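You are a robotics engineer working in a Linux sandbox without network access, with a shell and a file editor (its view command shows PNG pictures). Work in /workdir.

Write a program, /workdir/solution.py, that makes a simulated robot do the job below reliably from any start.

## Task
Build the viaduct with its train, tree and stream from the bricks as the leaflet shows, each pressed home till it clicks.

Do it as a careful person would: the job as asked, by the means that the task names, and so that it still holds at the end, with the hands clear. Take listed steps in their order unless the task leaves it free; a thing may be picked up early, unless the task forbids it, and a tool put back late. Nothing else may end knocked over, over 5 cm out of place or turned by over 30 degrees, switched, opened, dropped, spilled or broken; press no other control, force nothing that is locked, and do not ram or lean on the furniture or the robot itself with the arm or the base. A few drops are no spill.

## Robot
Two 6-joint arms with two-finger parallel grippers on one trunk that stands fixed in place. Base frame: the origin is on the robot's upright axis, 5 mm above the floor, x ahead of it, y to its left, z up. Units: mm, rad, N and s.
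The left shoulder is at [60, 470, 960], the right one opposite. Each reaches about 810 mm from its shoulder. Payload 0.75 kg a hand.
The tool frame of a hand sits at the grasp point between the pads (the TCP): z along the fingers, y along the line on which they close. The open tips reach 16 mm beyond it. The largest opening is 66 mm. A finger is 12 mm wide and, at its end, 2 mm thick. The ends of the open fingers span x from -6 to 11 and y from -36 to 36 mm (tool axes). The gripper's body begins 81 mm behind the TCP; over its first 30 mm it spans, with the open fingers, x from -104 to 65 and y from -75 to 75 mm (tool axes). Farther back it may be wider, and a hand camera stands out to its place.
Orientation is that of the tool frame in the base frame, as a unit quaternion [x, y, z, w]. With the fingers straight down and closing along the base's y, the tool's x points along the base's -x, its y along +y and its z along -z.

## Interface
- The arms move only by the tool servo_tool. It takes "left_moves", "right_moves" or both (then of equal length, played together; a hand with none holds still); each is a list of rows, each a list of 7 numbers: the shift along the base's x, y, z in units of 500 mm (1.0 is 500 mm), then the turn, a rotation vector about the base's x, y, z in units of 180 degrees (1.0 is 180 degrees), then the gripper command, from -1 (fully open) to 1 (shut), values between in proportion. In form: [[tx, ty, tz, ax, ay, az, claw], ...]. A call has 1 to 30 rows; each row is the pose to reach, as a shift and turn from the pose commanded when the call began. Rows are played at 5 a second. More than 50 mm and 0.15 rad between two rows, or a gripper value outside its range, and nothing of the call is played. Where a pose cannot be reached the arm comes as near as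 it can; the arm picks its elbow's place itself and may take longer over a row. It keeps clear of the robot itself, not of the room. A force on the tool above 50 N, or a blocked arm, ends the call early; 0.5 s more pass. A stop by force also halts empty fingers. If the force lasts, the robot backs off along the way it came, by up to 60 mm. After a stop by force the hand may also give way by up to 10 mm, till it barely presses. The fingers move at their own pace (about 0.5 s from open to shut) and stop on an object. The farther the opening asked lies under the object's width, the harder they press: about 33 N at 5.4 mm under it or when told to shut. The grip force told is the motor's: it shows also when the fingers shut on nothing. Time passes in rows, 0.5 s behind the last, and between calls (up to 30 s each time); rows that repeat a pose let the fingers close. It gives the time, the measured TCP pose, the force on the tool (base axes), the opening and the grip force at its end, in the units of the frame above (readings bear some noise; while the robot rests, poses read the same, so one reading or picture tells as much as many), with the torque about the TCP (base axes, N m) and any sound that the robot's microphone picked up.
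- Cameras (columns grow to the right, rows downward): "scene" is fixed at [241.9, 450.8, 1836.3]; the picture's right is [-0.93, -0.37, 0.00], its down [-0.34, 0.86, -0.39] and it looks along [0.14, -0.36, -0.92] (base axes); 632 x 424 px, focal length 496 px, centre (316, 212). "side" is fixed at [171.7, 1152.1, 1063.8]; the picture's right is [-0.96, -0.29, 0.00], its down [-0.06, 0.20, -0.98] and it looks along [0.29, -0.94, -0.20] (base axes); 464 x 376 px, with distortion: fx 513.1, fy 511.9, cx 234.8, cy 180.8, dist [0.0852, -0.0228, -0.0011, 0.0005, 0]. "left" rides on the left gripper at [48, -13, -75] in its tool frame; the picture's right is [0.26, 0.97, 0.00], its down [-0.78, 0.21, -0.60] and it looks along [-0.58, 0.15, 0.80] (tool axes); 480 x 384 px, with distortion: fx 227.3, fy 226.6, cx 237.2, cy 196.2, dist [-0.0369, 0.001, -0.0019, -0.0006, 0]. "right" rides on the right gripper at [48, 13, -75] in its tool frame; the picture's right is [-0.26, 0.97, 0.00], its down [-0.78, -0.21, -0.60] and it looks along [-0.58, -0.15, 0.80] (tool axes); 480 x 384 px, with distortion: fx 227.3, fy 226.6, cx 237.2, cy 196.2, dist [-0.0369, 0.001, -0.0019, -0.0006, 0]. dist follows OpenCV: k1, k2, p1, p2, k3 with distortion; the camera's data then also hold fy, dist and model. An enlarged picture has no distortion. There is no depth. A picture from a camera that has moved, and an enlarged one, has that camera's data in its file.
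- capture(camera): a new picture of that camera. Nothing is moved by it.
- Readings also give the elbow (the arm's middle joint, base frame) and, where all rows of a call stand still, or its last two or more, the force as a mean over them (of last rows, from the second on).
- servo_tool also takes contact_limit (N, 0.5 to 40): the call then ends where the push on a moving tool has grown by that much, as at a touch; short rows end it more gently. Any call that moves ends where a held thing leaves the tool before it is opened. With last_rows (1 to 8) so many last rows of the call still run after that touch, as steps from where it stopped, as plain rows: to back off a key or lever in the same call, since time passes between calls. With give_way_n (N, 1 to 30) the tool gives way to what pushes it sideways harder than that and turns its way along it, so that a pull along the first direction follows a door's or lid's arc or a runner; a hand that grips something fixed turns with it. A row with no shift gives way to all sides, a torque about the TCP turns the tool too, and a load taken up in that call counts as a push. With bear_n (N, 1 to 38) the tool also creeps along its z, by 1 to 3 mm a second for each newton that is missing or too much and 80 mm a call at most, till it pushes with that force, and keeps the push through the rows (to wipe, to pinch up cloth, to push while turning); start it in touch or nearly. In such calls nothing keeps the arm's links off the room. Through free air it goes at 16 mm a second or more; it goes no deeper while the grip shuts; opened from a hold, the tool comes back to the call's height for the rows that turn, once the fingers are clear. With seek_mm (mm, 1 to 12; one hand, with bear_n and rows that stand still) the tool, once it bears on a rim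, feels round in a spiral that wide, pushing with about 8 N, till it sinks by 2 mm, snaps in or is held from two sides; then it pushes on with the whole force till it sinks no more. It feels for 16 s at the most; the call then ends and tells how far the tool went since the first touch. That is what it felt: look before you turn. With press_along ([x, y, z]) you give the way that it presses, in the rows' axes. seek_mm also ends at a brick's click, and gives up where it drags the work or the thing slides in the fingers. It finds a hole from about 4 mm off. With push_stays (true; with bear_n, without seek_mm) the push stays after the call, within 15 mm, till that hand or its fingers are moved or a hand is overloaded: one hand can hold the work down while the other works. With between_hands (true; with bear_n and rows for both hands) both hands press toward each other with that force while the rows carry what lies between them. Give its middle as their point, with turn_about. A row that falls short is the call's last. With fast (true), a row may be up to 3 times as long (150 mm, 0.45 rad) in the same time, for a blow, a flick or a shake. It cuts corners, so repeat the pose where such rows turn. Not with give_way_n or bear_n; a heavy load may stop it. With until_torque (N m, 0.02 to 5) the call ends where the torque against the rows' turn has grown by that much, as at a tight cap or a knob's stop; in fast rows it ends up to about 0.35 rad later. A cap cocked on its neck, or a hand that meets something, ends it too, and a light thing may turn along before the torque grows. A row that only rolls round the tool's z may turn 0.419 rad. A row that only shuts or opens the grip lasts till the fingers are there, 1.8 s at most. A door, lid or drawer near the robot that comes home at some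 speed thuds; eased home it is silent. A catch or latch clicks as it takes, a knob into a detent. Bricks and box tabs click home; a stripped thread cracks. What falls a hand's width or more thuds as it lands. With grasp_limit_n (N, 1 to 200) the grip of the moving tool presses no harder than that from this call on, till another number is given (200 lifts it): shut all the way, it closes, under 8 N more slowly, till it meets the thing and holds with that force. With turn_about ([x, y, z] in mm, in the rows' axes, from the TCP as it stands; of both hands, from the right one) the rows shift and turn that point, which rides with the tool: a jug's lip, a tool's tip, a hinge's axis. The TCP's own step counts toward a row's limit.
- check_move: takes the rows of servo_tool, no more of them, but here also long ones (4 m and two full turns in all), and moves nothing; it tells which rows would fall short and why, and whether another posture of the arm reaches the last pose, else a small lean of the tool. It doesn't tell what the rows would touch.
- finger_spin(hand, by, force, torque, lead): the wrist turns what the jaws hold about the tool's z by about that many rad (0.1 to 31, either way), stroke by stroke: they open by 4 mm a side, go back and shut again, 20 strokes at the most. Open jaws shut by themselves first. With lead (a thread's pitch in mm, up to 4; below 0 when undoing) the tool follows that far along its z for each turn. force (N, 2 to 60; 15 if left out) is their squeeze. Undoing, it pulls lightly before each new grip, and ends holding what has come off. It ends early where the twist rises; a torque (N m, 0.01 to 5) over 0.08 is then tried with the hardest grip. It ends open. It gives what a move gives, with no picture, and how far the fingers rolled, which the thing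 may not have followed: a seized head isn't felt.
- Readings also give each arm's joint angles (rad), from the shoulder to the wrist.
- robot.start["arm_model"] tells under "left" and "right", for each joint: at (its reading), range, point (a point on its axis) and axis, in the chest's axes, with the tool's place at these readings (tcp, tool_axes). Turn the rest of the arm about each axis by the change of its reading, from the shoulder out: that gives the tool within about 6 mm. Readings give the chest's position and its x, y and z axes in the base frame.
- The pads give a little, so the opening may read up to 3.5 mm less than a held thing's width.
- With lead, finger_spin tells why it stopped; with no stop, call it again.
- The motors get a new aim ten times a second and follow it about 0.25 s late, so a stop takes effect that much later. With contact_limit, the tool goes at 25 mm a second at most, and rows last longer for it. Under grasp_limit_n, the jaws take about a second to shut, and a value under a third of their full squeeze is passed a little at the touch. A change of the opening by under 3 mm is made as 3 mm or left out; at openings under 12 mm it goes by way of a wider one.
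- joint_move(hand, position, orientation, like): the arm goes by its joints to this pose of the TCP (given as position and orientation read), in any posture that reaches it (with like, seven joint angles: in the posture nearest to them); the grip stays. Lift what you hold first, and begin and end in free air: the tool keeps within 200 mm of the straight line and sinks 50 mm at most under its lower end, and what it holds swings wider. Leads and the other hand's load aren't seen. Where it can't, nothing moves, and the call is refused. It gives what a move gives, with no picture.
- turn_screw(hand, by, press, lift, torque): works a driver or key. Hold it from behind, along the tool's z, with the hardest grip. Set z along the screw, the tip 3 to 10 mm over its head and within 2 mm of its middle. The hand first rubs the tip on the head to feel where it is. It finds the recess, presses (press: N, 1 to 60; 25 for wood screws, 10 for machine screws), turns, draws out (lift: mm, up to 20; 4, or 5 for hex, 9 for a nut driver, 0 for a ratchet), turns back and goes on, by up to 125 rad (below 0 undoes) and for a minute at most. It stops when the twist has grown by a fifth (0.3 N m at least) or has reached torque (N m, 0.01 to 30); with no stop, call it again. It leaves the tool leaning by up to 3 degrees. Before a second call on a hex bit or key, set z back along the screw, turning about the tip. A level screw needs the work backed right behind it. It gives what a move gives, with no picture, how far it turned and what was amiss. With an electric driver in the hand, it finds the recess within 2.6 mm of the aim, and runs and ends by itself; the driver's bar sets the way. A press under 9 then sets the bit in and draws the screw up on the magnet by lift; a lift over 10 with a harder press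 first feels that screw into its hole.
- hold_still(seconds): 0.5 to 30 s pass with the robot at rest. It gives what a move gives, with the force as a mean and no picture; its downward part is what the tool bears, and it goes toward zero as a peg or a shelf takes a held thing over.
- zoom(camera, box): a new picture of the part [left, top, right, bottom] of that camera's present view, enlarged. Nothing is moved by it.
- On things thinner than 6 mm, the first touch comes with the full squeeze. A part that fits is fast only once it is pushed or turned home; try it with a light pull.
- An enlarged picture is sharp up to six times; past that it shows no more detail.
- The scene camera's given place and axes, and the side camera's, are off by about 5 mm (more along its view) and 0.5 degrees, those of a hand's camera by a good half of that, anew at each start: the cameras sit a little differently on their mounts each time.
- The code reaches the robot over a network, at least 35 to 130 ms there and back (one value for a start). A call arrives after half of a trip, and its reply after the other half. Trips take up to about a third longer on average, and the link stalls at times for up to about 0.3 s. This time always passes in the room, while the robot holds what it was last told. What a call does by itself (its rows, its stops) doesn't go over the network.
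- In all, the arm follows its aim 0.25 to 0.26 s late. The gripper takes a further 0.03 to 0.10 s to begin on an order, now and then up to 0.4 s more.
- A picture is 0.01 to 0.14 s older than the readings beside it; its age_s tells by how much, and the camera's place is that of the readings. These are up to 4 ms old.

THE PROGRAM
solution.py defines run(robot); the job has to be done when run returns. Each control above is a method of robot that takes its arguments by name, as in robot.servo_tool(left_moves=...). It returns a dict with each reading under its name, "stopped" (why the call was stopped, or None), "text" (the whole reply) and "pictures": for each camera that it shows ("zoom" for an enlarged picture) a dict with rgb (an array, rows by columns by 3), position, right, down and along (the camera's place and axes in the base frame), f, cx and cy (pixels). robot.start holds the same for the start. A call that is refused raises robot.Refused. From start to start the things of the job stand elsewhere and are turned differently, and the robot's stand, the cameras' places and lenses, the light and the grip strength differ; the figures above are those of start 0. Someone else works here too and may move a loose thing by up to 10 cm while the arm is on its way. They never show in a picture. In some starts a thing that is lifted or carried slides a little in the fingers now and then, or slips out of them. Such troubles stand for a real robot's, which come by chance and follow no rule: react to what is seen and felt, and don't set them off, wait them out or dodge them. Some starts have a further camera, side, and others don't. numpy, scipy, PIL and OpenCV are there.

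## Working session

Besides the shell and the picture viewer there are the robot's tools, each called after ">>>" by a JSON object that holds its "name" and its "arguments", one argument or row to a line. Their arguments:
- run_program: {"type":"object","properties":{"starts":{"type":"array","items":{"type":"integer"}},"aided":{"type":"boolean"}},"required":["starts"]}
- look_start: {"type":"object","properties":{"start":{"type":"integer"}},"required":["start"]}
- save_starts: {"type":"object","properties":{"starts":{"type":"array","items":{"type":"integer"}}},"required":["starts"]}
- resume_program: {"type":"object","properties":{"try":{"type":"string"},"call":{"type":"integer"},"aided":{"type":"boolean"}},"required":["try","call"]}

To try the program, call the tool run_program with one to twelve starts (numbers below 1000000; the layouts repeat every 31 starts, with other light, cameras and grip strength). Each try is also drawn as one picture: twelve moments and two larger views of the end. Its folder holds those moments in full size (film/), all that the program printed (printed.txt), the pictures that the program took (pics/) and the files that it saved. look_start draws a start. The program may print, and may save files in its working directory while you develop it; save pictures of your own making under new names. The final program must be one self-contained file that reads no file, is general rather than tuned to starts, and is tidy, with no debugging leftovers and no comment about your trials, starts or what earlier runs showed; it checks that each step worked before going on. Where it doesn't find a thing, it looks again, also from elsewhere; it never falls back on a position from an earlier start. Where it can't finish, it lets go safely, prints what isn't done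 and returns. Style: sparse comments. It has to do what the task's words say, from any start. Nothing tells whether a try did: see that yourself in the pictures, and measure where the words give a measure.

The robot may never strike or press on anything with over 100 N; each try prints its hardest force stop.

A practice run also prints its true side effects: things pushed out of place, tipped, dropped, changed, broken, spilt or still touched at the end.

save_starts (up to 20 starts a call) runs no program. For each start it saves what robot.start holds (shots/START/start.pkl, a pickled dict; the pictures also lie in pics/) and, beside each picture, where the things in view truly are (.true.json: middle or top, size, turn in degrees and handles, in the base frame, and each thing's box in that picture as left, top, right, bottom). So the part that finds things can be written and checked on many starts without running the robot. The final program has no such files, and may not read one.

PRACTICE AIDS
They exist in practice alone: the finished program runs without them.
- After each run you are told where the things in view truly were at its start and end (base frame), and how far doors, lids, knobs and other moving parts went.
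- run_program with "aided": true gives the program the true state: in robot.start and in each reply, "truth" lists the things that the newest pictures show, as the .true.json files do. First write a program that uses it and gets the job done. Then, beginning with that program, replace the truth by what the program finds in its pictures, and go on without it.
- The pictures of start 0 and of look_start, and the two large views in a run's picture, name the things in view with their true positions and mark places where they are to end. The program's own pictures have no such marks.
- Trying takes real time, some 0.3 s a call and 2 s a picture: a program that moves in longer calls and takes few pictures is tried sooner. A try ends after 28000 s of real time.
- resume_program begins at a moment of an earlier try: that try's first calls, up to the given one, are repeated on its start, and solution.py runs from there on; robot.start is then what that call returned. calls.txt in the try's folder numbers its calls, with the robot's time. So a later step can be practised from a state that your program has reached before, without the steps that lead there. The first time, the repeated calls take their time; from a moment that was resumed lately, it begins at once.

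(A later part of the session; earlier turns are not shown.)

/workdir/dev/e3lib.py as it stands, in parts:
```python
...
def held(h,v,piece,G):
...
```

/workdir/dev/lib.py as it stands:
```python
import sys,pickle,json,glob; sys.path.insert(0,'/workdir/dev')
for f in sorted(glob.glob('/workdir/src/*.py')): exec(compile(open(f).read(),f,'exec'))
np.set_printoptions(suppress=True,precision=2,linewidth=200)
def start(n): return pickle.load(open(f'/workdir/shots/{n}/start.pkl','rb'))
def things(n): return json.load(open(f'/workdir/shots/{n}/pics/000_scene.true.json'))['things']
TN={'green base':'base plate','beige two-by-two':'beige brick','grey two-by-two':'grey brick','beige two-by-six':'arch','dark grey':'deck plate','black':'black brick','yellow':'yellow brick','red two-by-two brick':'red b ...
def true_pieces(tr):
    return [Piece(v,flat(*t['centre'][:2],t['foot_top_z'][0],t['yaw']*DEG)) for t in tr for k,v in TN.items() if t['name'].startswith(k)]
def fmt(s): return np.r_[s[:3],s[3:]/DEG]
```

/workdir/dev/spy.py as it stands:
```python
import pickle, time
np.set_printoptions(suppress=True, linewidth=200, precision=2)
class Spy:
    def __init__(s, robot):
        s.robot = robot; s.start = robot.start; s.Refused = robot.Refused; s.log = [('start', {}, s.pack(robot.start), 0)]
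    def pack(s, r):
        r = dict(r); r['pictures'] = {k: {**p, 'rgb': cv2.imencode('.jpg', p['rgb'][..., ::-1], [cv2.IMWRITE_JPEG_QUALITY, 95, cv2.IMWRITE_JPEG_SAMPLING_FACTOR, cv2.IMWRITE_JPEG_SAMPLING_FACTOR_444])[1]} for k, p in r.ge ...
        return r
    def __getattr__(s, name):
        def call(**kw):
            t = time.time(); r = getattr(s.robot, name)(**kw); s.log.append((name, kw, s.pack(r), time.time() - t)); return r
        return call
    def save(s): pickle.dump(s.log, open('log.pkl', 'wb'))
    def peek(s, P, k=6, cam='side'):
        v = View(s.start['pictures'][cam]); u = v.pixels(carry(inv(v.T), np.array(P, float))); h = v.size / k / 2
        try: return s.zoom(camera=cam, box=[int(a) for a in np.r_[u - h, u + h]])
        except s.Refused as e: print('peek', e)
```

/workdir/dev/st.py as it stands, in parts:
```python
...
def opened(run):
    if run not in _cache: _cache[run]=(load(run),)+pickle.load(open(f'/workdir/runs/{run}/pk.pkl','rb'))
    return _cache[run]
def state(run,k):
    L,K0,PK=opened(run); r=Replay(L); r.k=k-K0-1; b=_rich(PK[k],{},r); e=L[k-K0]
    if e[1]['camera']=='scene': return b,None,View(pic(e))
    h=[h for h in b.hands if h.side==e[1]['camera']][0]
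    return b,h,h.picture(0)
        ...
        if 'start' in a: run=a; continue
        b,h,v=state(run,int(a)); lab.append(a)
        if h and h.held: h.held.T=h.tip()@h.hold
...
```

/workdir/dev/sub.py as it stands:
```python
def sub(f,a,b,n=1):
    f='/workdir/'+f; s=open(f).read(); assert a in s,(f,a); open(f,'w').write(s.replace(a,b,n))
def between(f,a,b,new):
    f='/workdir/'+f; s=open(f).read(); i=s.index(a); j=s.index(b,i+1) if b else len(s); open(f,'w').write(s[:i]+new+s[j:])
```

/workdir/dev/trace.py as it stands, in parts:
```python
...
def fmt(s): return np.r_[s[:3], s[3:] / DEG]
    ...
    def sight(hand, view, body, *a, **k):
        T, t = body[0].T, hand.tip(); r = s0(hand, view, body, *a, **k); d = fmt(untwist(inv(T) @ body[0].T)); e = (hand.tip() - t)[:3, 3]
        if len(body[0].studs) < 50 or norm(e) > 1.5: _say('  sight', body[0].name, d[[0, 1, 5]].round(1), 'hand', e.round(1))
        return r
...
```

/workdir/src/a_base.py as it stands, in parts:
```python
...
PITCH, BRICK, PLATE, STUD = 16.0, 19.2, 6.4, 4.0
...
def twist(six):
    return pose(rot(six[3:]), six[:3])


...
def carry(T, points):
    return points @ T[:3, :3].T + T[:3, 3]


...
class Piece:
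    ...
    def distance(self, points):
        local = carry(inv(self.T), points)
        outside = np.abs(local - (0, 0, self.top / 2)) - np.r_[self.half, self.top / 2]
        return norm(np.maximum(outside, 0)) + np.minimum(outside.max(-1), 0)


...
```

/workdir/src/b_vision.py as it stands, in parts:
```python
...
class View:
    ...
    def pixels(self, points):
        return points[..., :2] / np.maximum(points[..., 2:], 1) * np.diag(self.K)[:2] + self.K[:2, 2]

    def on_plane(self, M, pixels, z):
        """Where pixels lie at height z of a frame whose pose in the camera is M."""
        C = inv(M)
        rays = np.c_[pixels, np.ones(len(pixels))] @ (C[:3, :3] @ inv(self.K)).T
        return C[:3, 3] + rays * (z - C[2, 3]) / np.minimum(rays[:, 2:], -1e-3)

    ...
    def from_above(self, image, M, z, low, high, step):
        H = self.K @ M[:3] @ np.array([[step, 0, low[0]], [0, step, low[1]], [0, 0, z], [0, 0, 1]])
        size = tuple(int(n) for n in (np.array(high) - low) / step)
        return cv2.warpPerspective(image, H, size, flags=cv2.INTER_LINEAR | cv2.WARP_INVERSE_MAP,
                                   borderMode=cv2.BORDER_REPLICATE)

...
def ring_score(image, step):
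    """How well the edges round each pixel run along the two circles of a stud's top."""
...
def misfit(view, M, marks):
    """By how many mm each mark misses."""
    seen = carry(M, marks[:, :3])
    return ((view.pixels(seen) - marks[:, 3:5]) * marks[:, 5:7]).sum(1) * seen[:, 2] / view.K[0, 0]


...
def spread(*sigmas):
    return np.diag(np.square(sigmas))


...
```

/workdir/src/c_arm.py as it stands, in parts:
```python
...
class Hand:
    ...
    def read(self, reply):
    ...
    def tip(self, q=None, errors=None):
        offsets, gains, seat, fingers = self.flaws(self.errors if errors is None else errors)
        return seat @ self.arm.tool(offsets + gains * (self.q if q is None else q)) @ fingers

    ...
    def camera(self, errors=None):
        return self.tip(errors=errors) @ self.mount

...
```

View /workdir/pics/m.png

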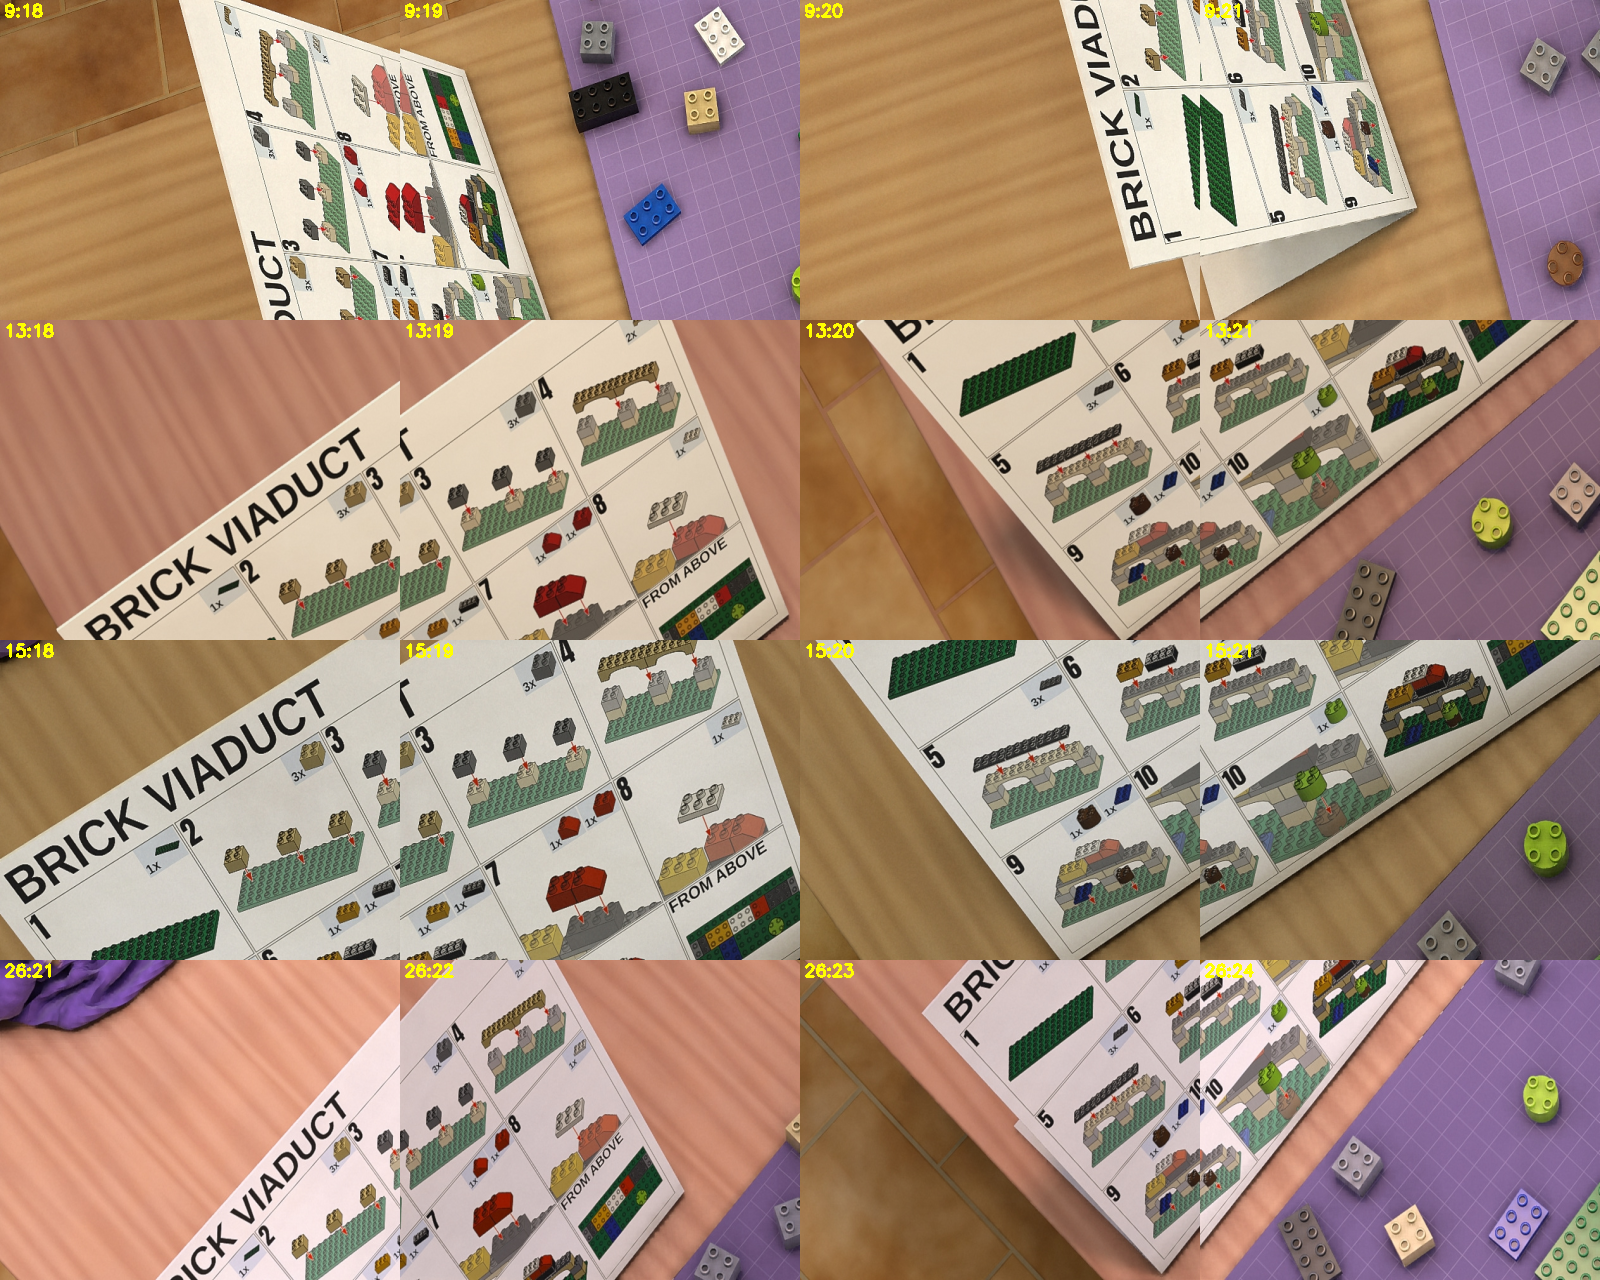

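```bash
cd /workdir && sed -i "s/b,h,v=state(run,int(a)); lab.append(a)/a=min(k for k in opened(run)[2] if k>=int(a)); b,h,v=state(run,a); lab.append(a)/" dev/st.py && rm pics/m.png && python3 dev/st.py 500 017_start3 208 243 338 341 017_start0 233 235
```

```text
(no output)
```

View /workdir/pics/m.png

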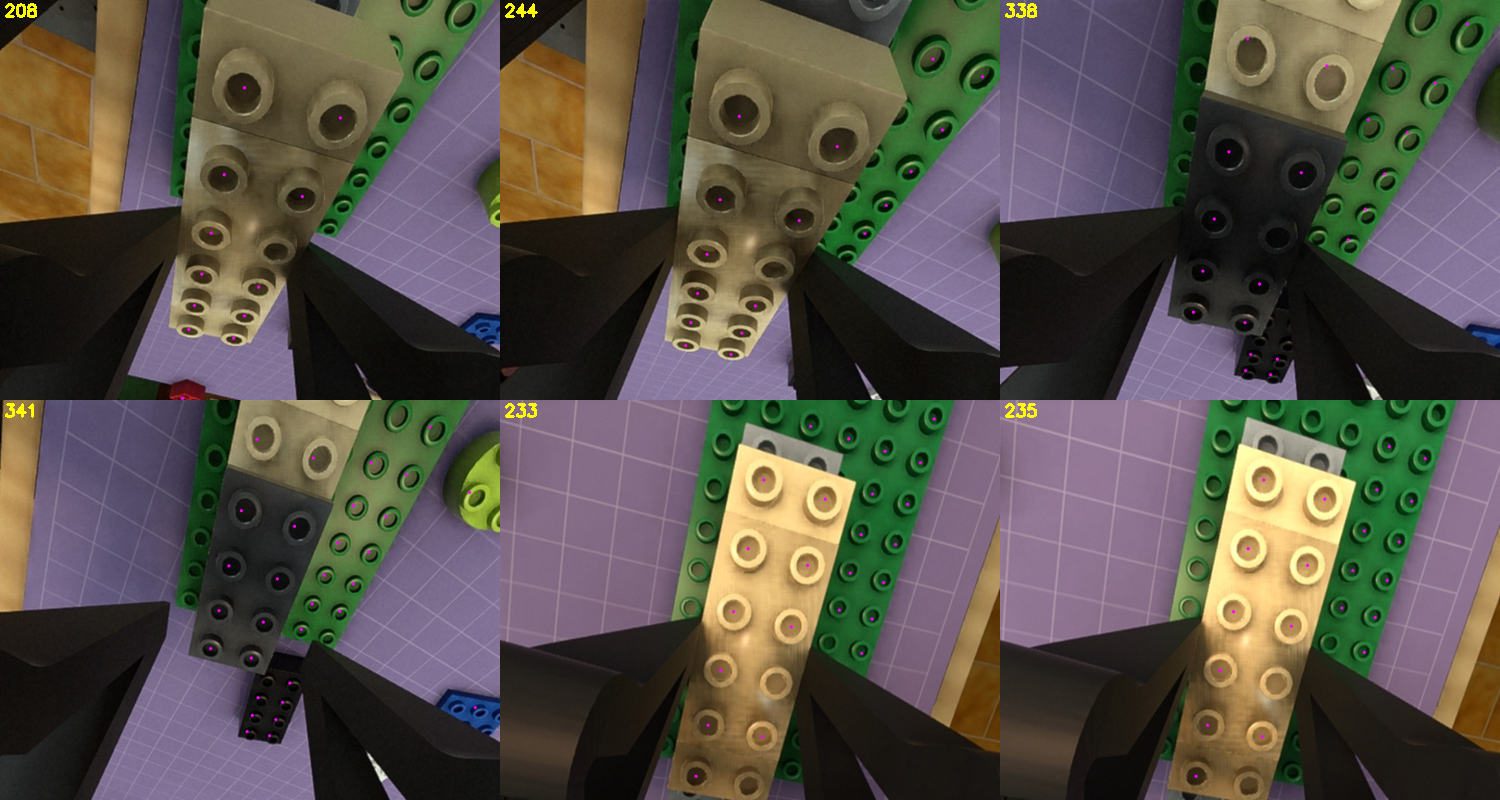

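```bash
cd /workdir && grep -A27 "^#295 ==" runs/017_start3/trace.txt | sed 's/  */ /g' | cut -c1-120 | tail -25; cat > /tmp/a.py <<'EOF'
exec(open('/workdir/dev/st.py').read())
f0=fit_pose; rec=[]
def fit_pose(view,M,marks,prior,*a,**k):
    r=f0(view,M,marks,prior,*a,**k); rec[:]=[view,M,marks,prior,r[0]]; return r
run=sys.argv[1]
for k in sorted(opened(run)[2]):
    if not int(sys.argv[2])<=k<=int(sys.argv[3]): continue
    b,h,v=state(run,k)
    if not h: continue
    if h.held: h.held.T=h.tip()@h.hold
    try: sight(h,v,b.site.model,b.site.loose)
    except Trouble as e: print(k,e); continue
    v,M,marks,prior,six=rec; s2,C=f0(v,M,marks,spread(9,9,9,.1,.1,.1),six,(50,50,20,8,4))
    print(k,len(marks)//2,'rms %.2f free %.2f'%(misfit(v,M@twist(six),marks).std(),misfit(v,M@twist(s2),marks).std()),fmt(six)[2:5],fmt(s2)[2:5],'sd',fmt(np.sqrt(np.diag(C)))[2:5],'prior',fmt(np.sqrt(np.diag(prior)))[2:5])
EOF
python3 /tmp/a.py 017_start3 300 348 | sed 's/  */ /g' | awk 'NR%2==1'
```

```text
#298 reach [-0.6 0.1 0.8]
#302 sight base plate [-0.1 -0.4 0.3] hand [-0.1 0.2 2.7]
#302 off [-1.78 -1.07 24.98 -0.11 0.3 -0.22] hold [-0.1 0.1 3.1] sh 0.98 base [376.6 179.1] F -0.1
#304 off [ 0.53 0.72 10.74 -0.05 0.21 -0.26] hold [-0. 0. 3.] sh 0.95 base [376.6 179.1] F 1.0
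#306 off [ 0.87 0.27 7.52 0.19 -0.34 -0.42] hold [-0.1 0.1 3.1] sh 0.96 base [376.5 179.2] F 2.3
#308 off [ 0.23 -0.3 5.64 0.29 -0.42 -0.05] hold [-0.2 0.1 3.2] sh 0.88 base [376.9 178.8] F 8.9
#310 off [ 0.25 -0.3 5.41 0.11 0.18 -0.01] hold [-0.2 0.1 3.2] sh 0.89 base [376.4 179.6] F 11.7
#312 off [ 0.29 -0.38 5.4 0.48 -0.02 -0.09] hold [-0.2 0.1 3.3] sh 0.88 base [377.3 178.8] F 12.8
#314 off [ 0.32 -0.36 5.37 0.27 0.13 -0.03] hold [-0.2 0.1 3.3] sh 0.88 base [377.6 178.4] F 15.9
#316 off [ 0.33 -0.34 5.18 0.46 0.11 -0.05] hold [-0.2 0.1 3.3] sh 0.87 base [378.7 177.3] F 15.2
#318 off [ 0.36 -0.35 5.22 0.6 -0.1 -0.07] hold [-0.3 0.1 3.3] sh 0.83 base [379.8 175.4] F 18.8
#320 off [ 0.43 -0.3 5.07 0.86 -0.15 -0.06] hold [-0.3 0.1 3.4] sh 0.83 base [382.2 171.9] F 21.0
#322 off [ 0.29 -0.4 5.16 0.27 0.31 -0.08] hold [-0.2 0.1 3.2] sh 0.87 base [384.2 168.2] F 17.6
#324 off [ 0.14 -0.42 5.37 0.42 0.57 -0.03] hold [-0. 0. 3.] sh 0.96 base [385.4 166.6] F 19.4
#326 off [ 0.08 -0.4 5.41 0.27 0.44 -0.09] hold [0.1 0. 2.8] sh 0.98 base [387.6 163.9] F 21.3
#328 off [ 0.07 -0.36 5.05 1.1 0.24 -0.11] hold [0.2 0. 2.7] sh 0.98 base [392.3 158.3] F 20.3
#330 off [ 0.03 -0.37 5.12 0.64 -0.24 -0.06] hold [0.3 0.1 2.6] sh 0.98 base [396. 153.7] F 19.9
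#332 off [ 0.03 -0.33 4.82 0.8 -0.39 -0.11] hold [0.4 0.1 2.5] sh 0.97 base [399.9 148.7] F 18.3
#334 off [-0.01 -0.31 4.79 0.54 -0.44 0.02] hold [0.5 0.1 2.3] sh 0.99 base [405.6 143.1] F 13.3
#336 off [-0.03 -0.27 4.61 0.16 -0.64 0.09] hold [0.5 0.1 2.3] sh 0.98 base [409.3 140.3] F 11.0
#337 ! click None
#337 press 24 True
#338 off [-0.24 -0.73 1.48 0.4 0.23 -0.33] hold [0.4 0.2 1.4] sh 1.00 base [411. 138.1] F 10.1
#341 gap 3.16 sh 0.99
#342 reach [ 0.1 -1.1 1.8]
302 7 rms 0.09 free 0.09 [-3.1 0.49 0.23] [-3.34 0.51 0.28] sd [0.36 0.11 0.09] prior [0.9 0.26 0.24]
306 8 rms 0.11 free 0.10 [-0.2 -0.01 0.06] [-0.35 0.01 0.12] sd [0.25 0.09 0.07] prior [0.26 0.1 0.09]
310 7 rms 0.12 free 0.10 [-0.14 0.03 0.04] [-0.13 0.18 0.16] sd [0.31 0.1 0.09] prior [0.22 0.09 0.08]
314 7 rms 0.11 free 0.10 [-0.04 0.02 -0. ] [0.18 0.18 0.04] sd [0.31 0.1 0.09] prior [0.22 0.08 0.08]
318 8 rms 0.11 free 0.10 [-0.2 0.01 -0. ] [-0.22 0.13 0.04] sd [0.25 0.09 0.07] prior [0.24 0.08 0.08]
322 8 rms 0.12 free 0.11 [-0.24 0.02 0.01] [-0.25 0.14 0.06] sd [0.25 0.09 0.07] prior [0.27 0.09 0.09]
326 8 rms 0.12 free 0.11 [-0.06 0.02 -0.03] [ 0.12 0.2 -0.02] sd [0.24 0.09 0.07] prior [0.23 0.09 0.08]
330 8 rms 0.14 free 0.13 [ 0.01 0.03 -0.05] [ 0.31 0.18 -0.15] sd [0.29 0.1 0.09] prior [0.28 0.09 0.09]
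334 5 rms 0.15 free 0.08 [ 0.21 0.07 -0.09] [ 1.81 0.39 -0.68] sd [0.47 0.13 0.16] prior [0.32 0.1 0.1 ]
338 7 rms 0.48 free 0.43 [ 0.22 -0.08 0.2 ] [1.83 0.32 0.87] sd [0.34 0.12 0.12] prior [0.29 0.1 0.1 ]
347 17 rms 0.26 free 0.22 [ 2.13 0.23 -0.1 ] [ 3.22 0.58 -0.36] sd [0.1 0.04 0.05] prior [0.26 0.09 0.09]
```

```bash
cd /workdir && cat > /tmp/a.py <<'EOF'
exec(open('/workdir/dev/st.py').read())
f0=fit_pose; rec=[]
def fit_pose(view,M,marks,prior,*a,**k):
    r=f0(view,M,marks,prior,*a,**k); rec[:]=[view,M,marks,prior,r[0]]; return r
run=sys.argv[1]; ims=[]
for k in map(int,sys.argv[2:]):
    b,h,v=state(run,k)
    if h.held: h.held.T=h.tip()@h.hold
    sight(h,v,b.site.model,b.site.loose)
    v,M,marks,prior,six=rec; s2,C=f0(v,M,marks,spread(9,9,9,.1,.1,.1),six,(50,50,20,8,4)); n=len(marks)//2
    m=misfit(v,M@twist(s2),marks); print(k,' '.join('(%d,%d,%d: %.2f %.2f)'%(*marks[i,:3],m[i],m[i+n]) for i in range(n)))
    im=cv2.resize(v.rgb,None,fx=3,fy=3,interpolation=cv2.INTER_CUBIC); im=(255*(im/255.)**.6).astype(np.uint8); a=np.linspace(0,2*np.pi,17)
    for i in range(n):
        c=v.on_plane(M@twist(s2),marks[i:i+1,3:5],marks[i,2])
        for u in v.pixels(carry(M@twist(s2),c+4.7*np.c_[np.cos(a),np.sin(a),0*a])): cv2.circle(im,tuple(int(x) for x in (u+.5)*3),1,(255,0,255),-1)
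    ims.append(im[:1000,450:1250])
cv2.imwrite('/workdir/pics/m.png',np.hstack(ims)[...,::-1])
EOF
python3 /tmp/a.py 017_start3 310 347
```

```text
310 (-56,-40,10: -0.00 0.12) (-40,-40,10: -0.02 0.05) (-24,-40,10: -0.06 -0.04) (-24,-24,10: 0.05 -0.03) (-8,-24,10: 0.02 -0.09) (-24,8,67: -0.20 -0.11) (-24,24,67: 0.23 0.10)
347 (-72,-40,10: -0.28 0.43) (-56,-40,10: -0.18 0.18) (-56,-24,10: -0.30 0.38) (-40,-40,10: 0.06 -0.06) (-40,-24,10: -0.12 0.13) (-24,-40,10: 0.28 -0.33) (-8,-40,10: 0.50 -0.66) (-24,8,67: -0.07 -0.06) (-24,24,67: -0.12 0.06) (-39,24,74: 0.08 0.10) (-39,8,74: -0.02 -0.03) (-55,24,74: 0.12 0.06) (-55,8,74: -0.04 0.01) (-71,24,74: 0.08 0.00) (-71,8,74: 0.07 -0.16) (-88,24,74: 0.02 -0.07) (-88,8,74: 0.05 -0.17)
```

View /workdir/pics/m.png

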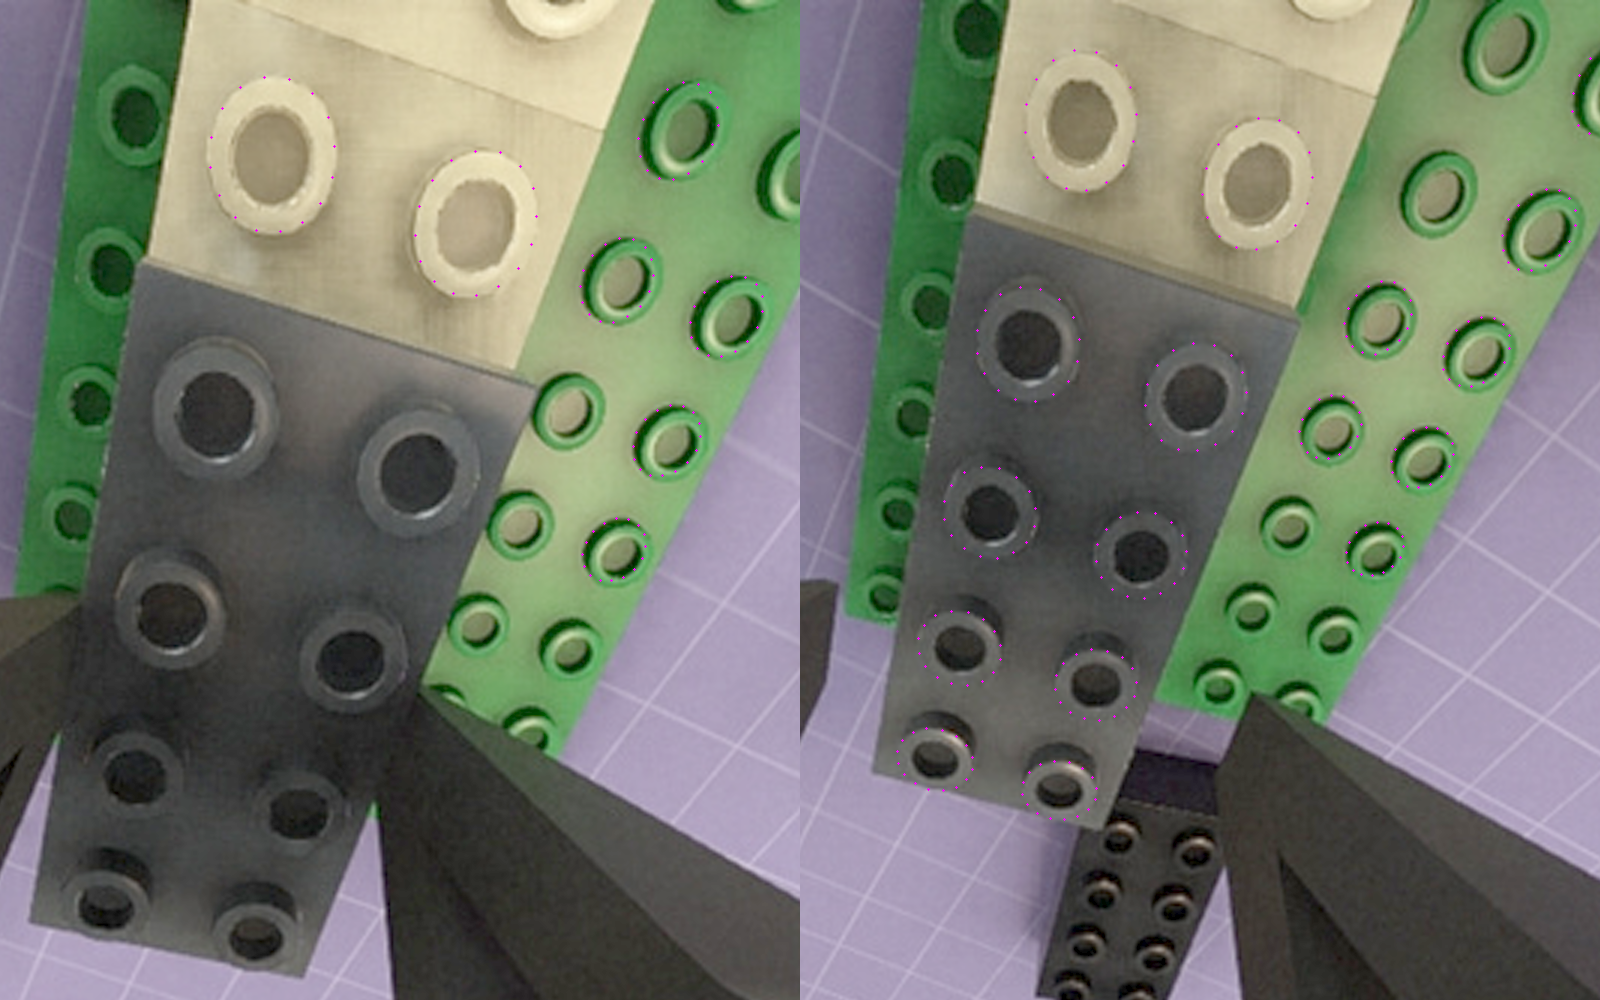

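```bash
cd /workdir && cat > /tmp/a.py <<'EOF'
exec(open('/workdir/dev/st.py').read())
from scipy.optimize import least_squares
f0=fit_pose; rec=[]
def fit_pose(view,M,marks,prior,*a,**k):
    r=f0(view,M,marks,prior,*a,**k); rec[:]=[view,M,marks,prior,r[0]]; return r
run=sys.argv[1]; D=[]; last=0
for k in sorted(opened(run)[2]):
    if k<last+5: continue
    b,h,v=state(run,k)
    if not h or not h.calibrated or b.site.base.distance(h.tip()[:3,3]*(1,1,0)+(0,0,b.site.table))>0: continue
    if h.held: h.held.T=h.tip()@h.hold
    try: sight(h,v,b.site.model,b.site.loose)
    except Trouble: continue
    last=k; v,M,marks,prior,six=rec; M=M@twist(six); n=len(marks)//2; P=marks[:n,:3]; U=marks[:n,3:5]
    lv=np.unique(P[:,2].round())
    def res(x):
        Q=P.copy()
        for i,z in enumerate(lv[1:]): Q[P[:,2].round()==z,2]+=x[6+i]
        c=carry(M@twist(x[:6]),Q); return ((v.pixels(c)-U)*c[:,2:]/v.K[0,0]).ravel()
    s=least_squares(res,np.zeros(5+len(lv)),loss='soft_l1',f_scale=.1)
    print(k,h.side[0],n,'rms %.3f -> %.3f'%(res(s.x*0).std(),s.fun.std()),dict(zip(lv[1:].astype(int).tolist(),s.x[6:].round(2).tolist())))
EOF
python3 /tmp/a.py 017_start3 2>/dev/null | awk 'NR%2==1'
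```

```text
33 l 16 rms 0.022 -> 0.022 {}
45 l 11 rms 0.034 -> 0.031 {}
62 l 22 rms 0.046 -> 0.046 {}
99 l 14 rms 0.022 -> 0.021 {}
112 l 20 rms 0.030 -> 0.025 {30: 0.21}
127 l 15 rms 0.027 -> 0.026 {}
145 l 21 rms 0.031 -> 0.031 {30: 0.0}
157 l 19 rms 0.037 -> 0.035 {}
186 l 17 rms 0.028 -> 0.028 {}
198 l 13 rms 0.029 -> 0.028 {}
246 l 6 rms 0.041 -> 0.013 {}
259 l 21 rms 0.046 -> 0.046 {68: 0.03}
284 l 6 rms 0.023 -> 0.014 {}
295 l 20 rms 0.042 -> 0.042 {68: 0.14}
308 l 7 rms 0.121 -> 0.026 {68: 3.63}
320 l 8 rms 0.110 -> 0.029 {68: 3.39}
332 l 7 rms 0.204 -> 0.101 {68: 5.42}
347 l 17 rms 0.259 -> 0.051 {68: 3.8, 74: 3.85}
359 l 17 rms 0.261 -> 0.062 {74: 4.11}
```

```bash
cd /workdir && python3 - <<'EOF'
import sys; sys.path.insert(0,'dev')
from sub import *
between('src/b_vision.py',"        score = ring_score(self.from_above","        x = i + vertex",'''        tops = ring_score(self.from_above(self.log, M, z, low, high, step), step)
        # A stud's foot makes a second ring, nearer to the point under the camera.
        eye = inv(M)[:3, 3]
        part = STUD / (eye[2] - z + STUD)
        feet = cv2.warpAffine(tops, np.c_[np.eye(2) * (1 - part), (eye[:2] - low) / step * part], tops.shape[::-1],
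                              flags=cv2.INTER_CUBIC | cv2.WARP_INVERSE_MAP)
        score = tops + FOOT * feet
        highest = cv2.dilate(score, np.ones((int(10 / step) | 1,) * 2, np.uint8))
        j, i = np.array(np.nonzero(((score >= highest) & (score > least))[1:-1, 1:-1])) + 1
''')
EOF
cat > dev/t_rings.py <<'EOF'
exec(open('/workdir/dev/st.py').read())
f0=fit_pose; rec=[]
def fit_pose(view,M,marks,prior,*a,**k):
    r=f0(view,M,marks,prior,*a,**k); rec[:]=[view,M,marks,prior,r[0]]; return r
for FOOT in (0,.35,.5,.7):
  R=[]
  for run in sys.argv[1:]:
    last=0
    for k in sorted(opened(run)[2]):
        if k<last+9: continue
        b,h,v=state(run,k)
        if not h or not h.calibrated or b.site.base.distance(h.tip()[:3,3]*(1,1,0)+(0,0,b.site.table))>0: continue
        if h.held: h.held.T=h.tip()@h.hold
        last=k
        try: sight(h,v,b.site.model,b.site.loose)
        except Trouble: continue
        v,M,marks,prior,six=rec; s2=f0(v,M,marks,spread(9,9,9,.1,.1,.1),six,(50,50,50))[0]; R.append((misfit(v,M@twist(s2),marks).std(),len(marks)/2))
  R=np.array(R); print(FOOT,len(R),np.percentile(R[:,0]*1000,(25,50,75,90,100)),R[:,1].mean())
EOF
python3 dev/t_rings.py 017_start3 017_start0 2>/dev/null
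```

```text
0 42 [ 24.33  30.79  45.02 102.74 324.2 ] 17.404761904761905
0.35 42 [27.73 36.08 45.3  61.33 65.99] 17.976190476190474
0.5 42 [32.47 42.88 50.87 63.97 71.2 ] 17.952380952380953
0.7 42 [36.02 52.79 60.75 68.56 81.65] 17.952380952380953
```

```bash
cd /workdir && ls && wc -l src/*.py && cat mk.sh
```

```text
__pycache__
dev
mk.sh
pics
runs
shots
solution.py
src
start0
  184 src/a_base.py
  191 src/b_vision.py
  242 src/c_arm.py
  209 src/d_survey.py
  126 src/e_sight.py
  140 src/f_plan.py
  268 src/g_build.py
 1360 total
#!/bin/bash
# mk.sh [RUN CALL] : dev build (trace.txt, log.pkl, ck.pkl), optionally resuming; EXTRA=file appends dev code
cd /workdir; cat src/*.py dev/spy.py dev/trace.py > solution.py
if [ -n "$1" ]; then echo "RESUME=('$1',$2)"; else echo "RESUME=None"; fi >> solution.py
[ -n "$EXTRA" ] && cat $EXTRA >> solution.py
python3 -m py_compile solution.py && echo built
```

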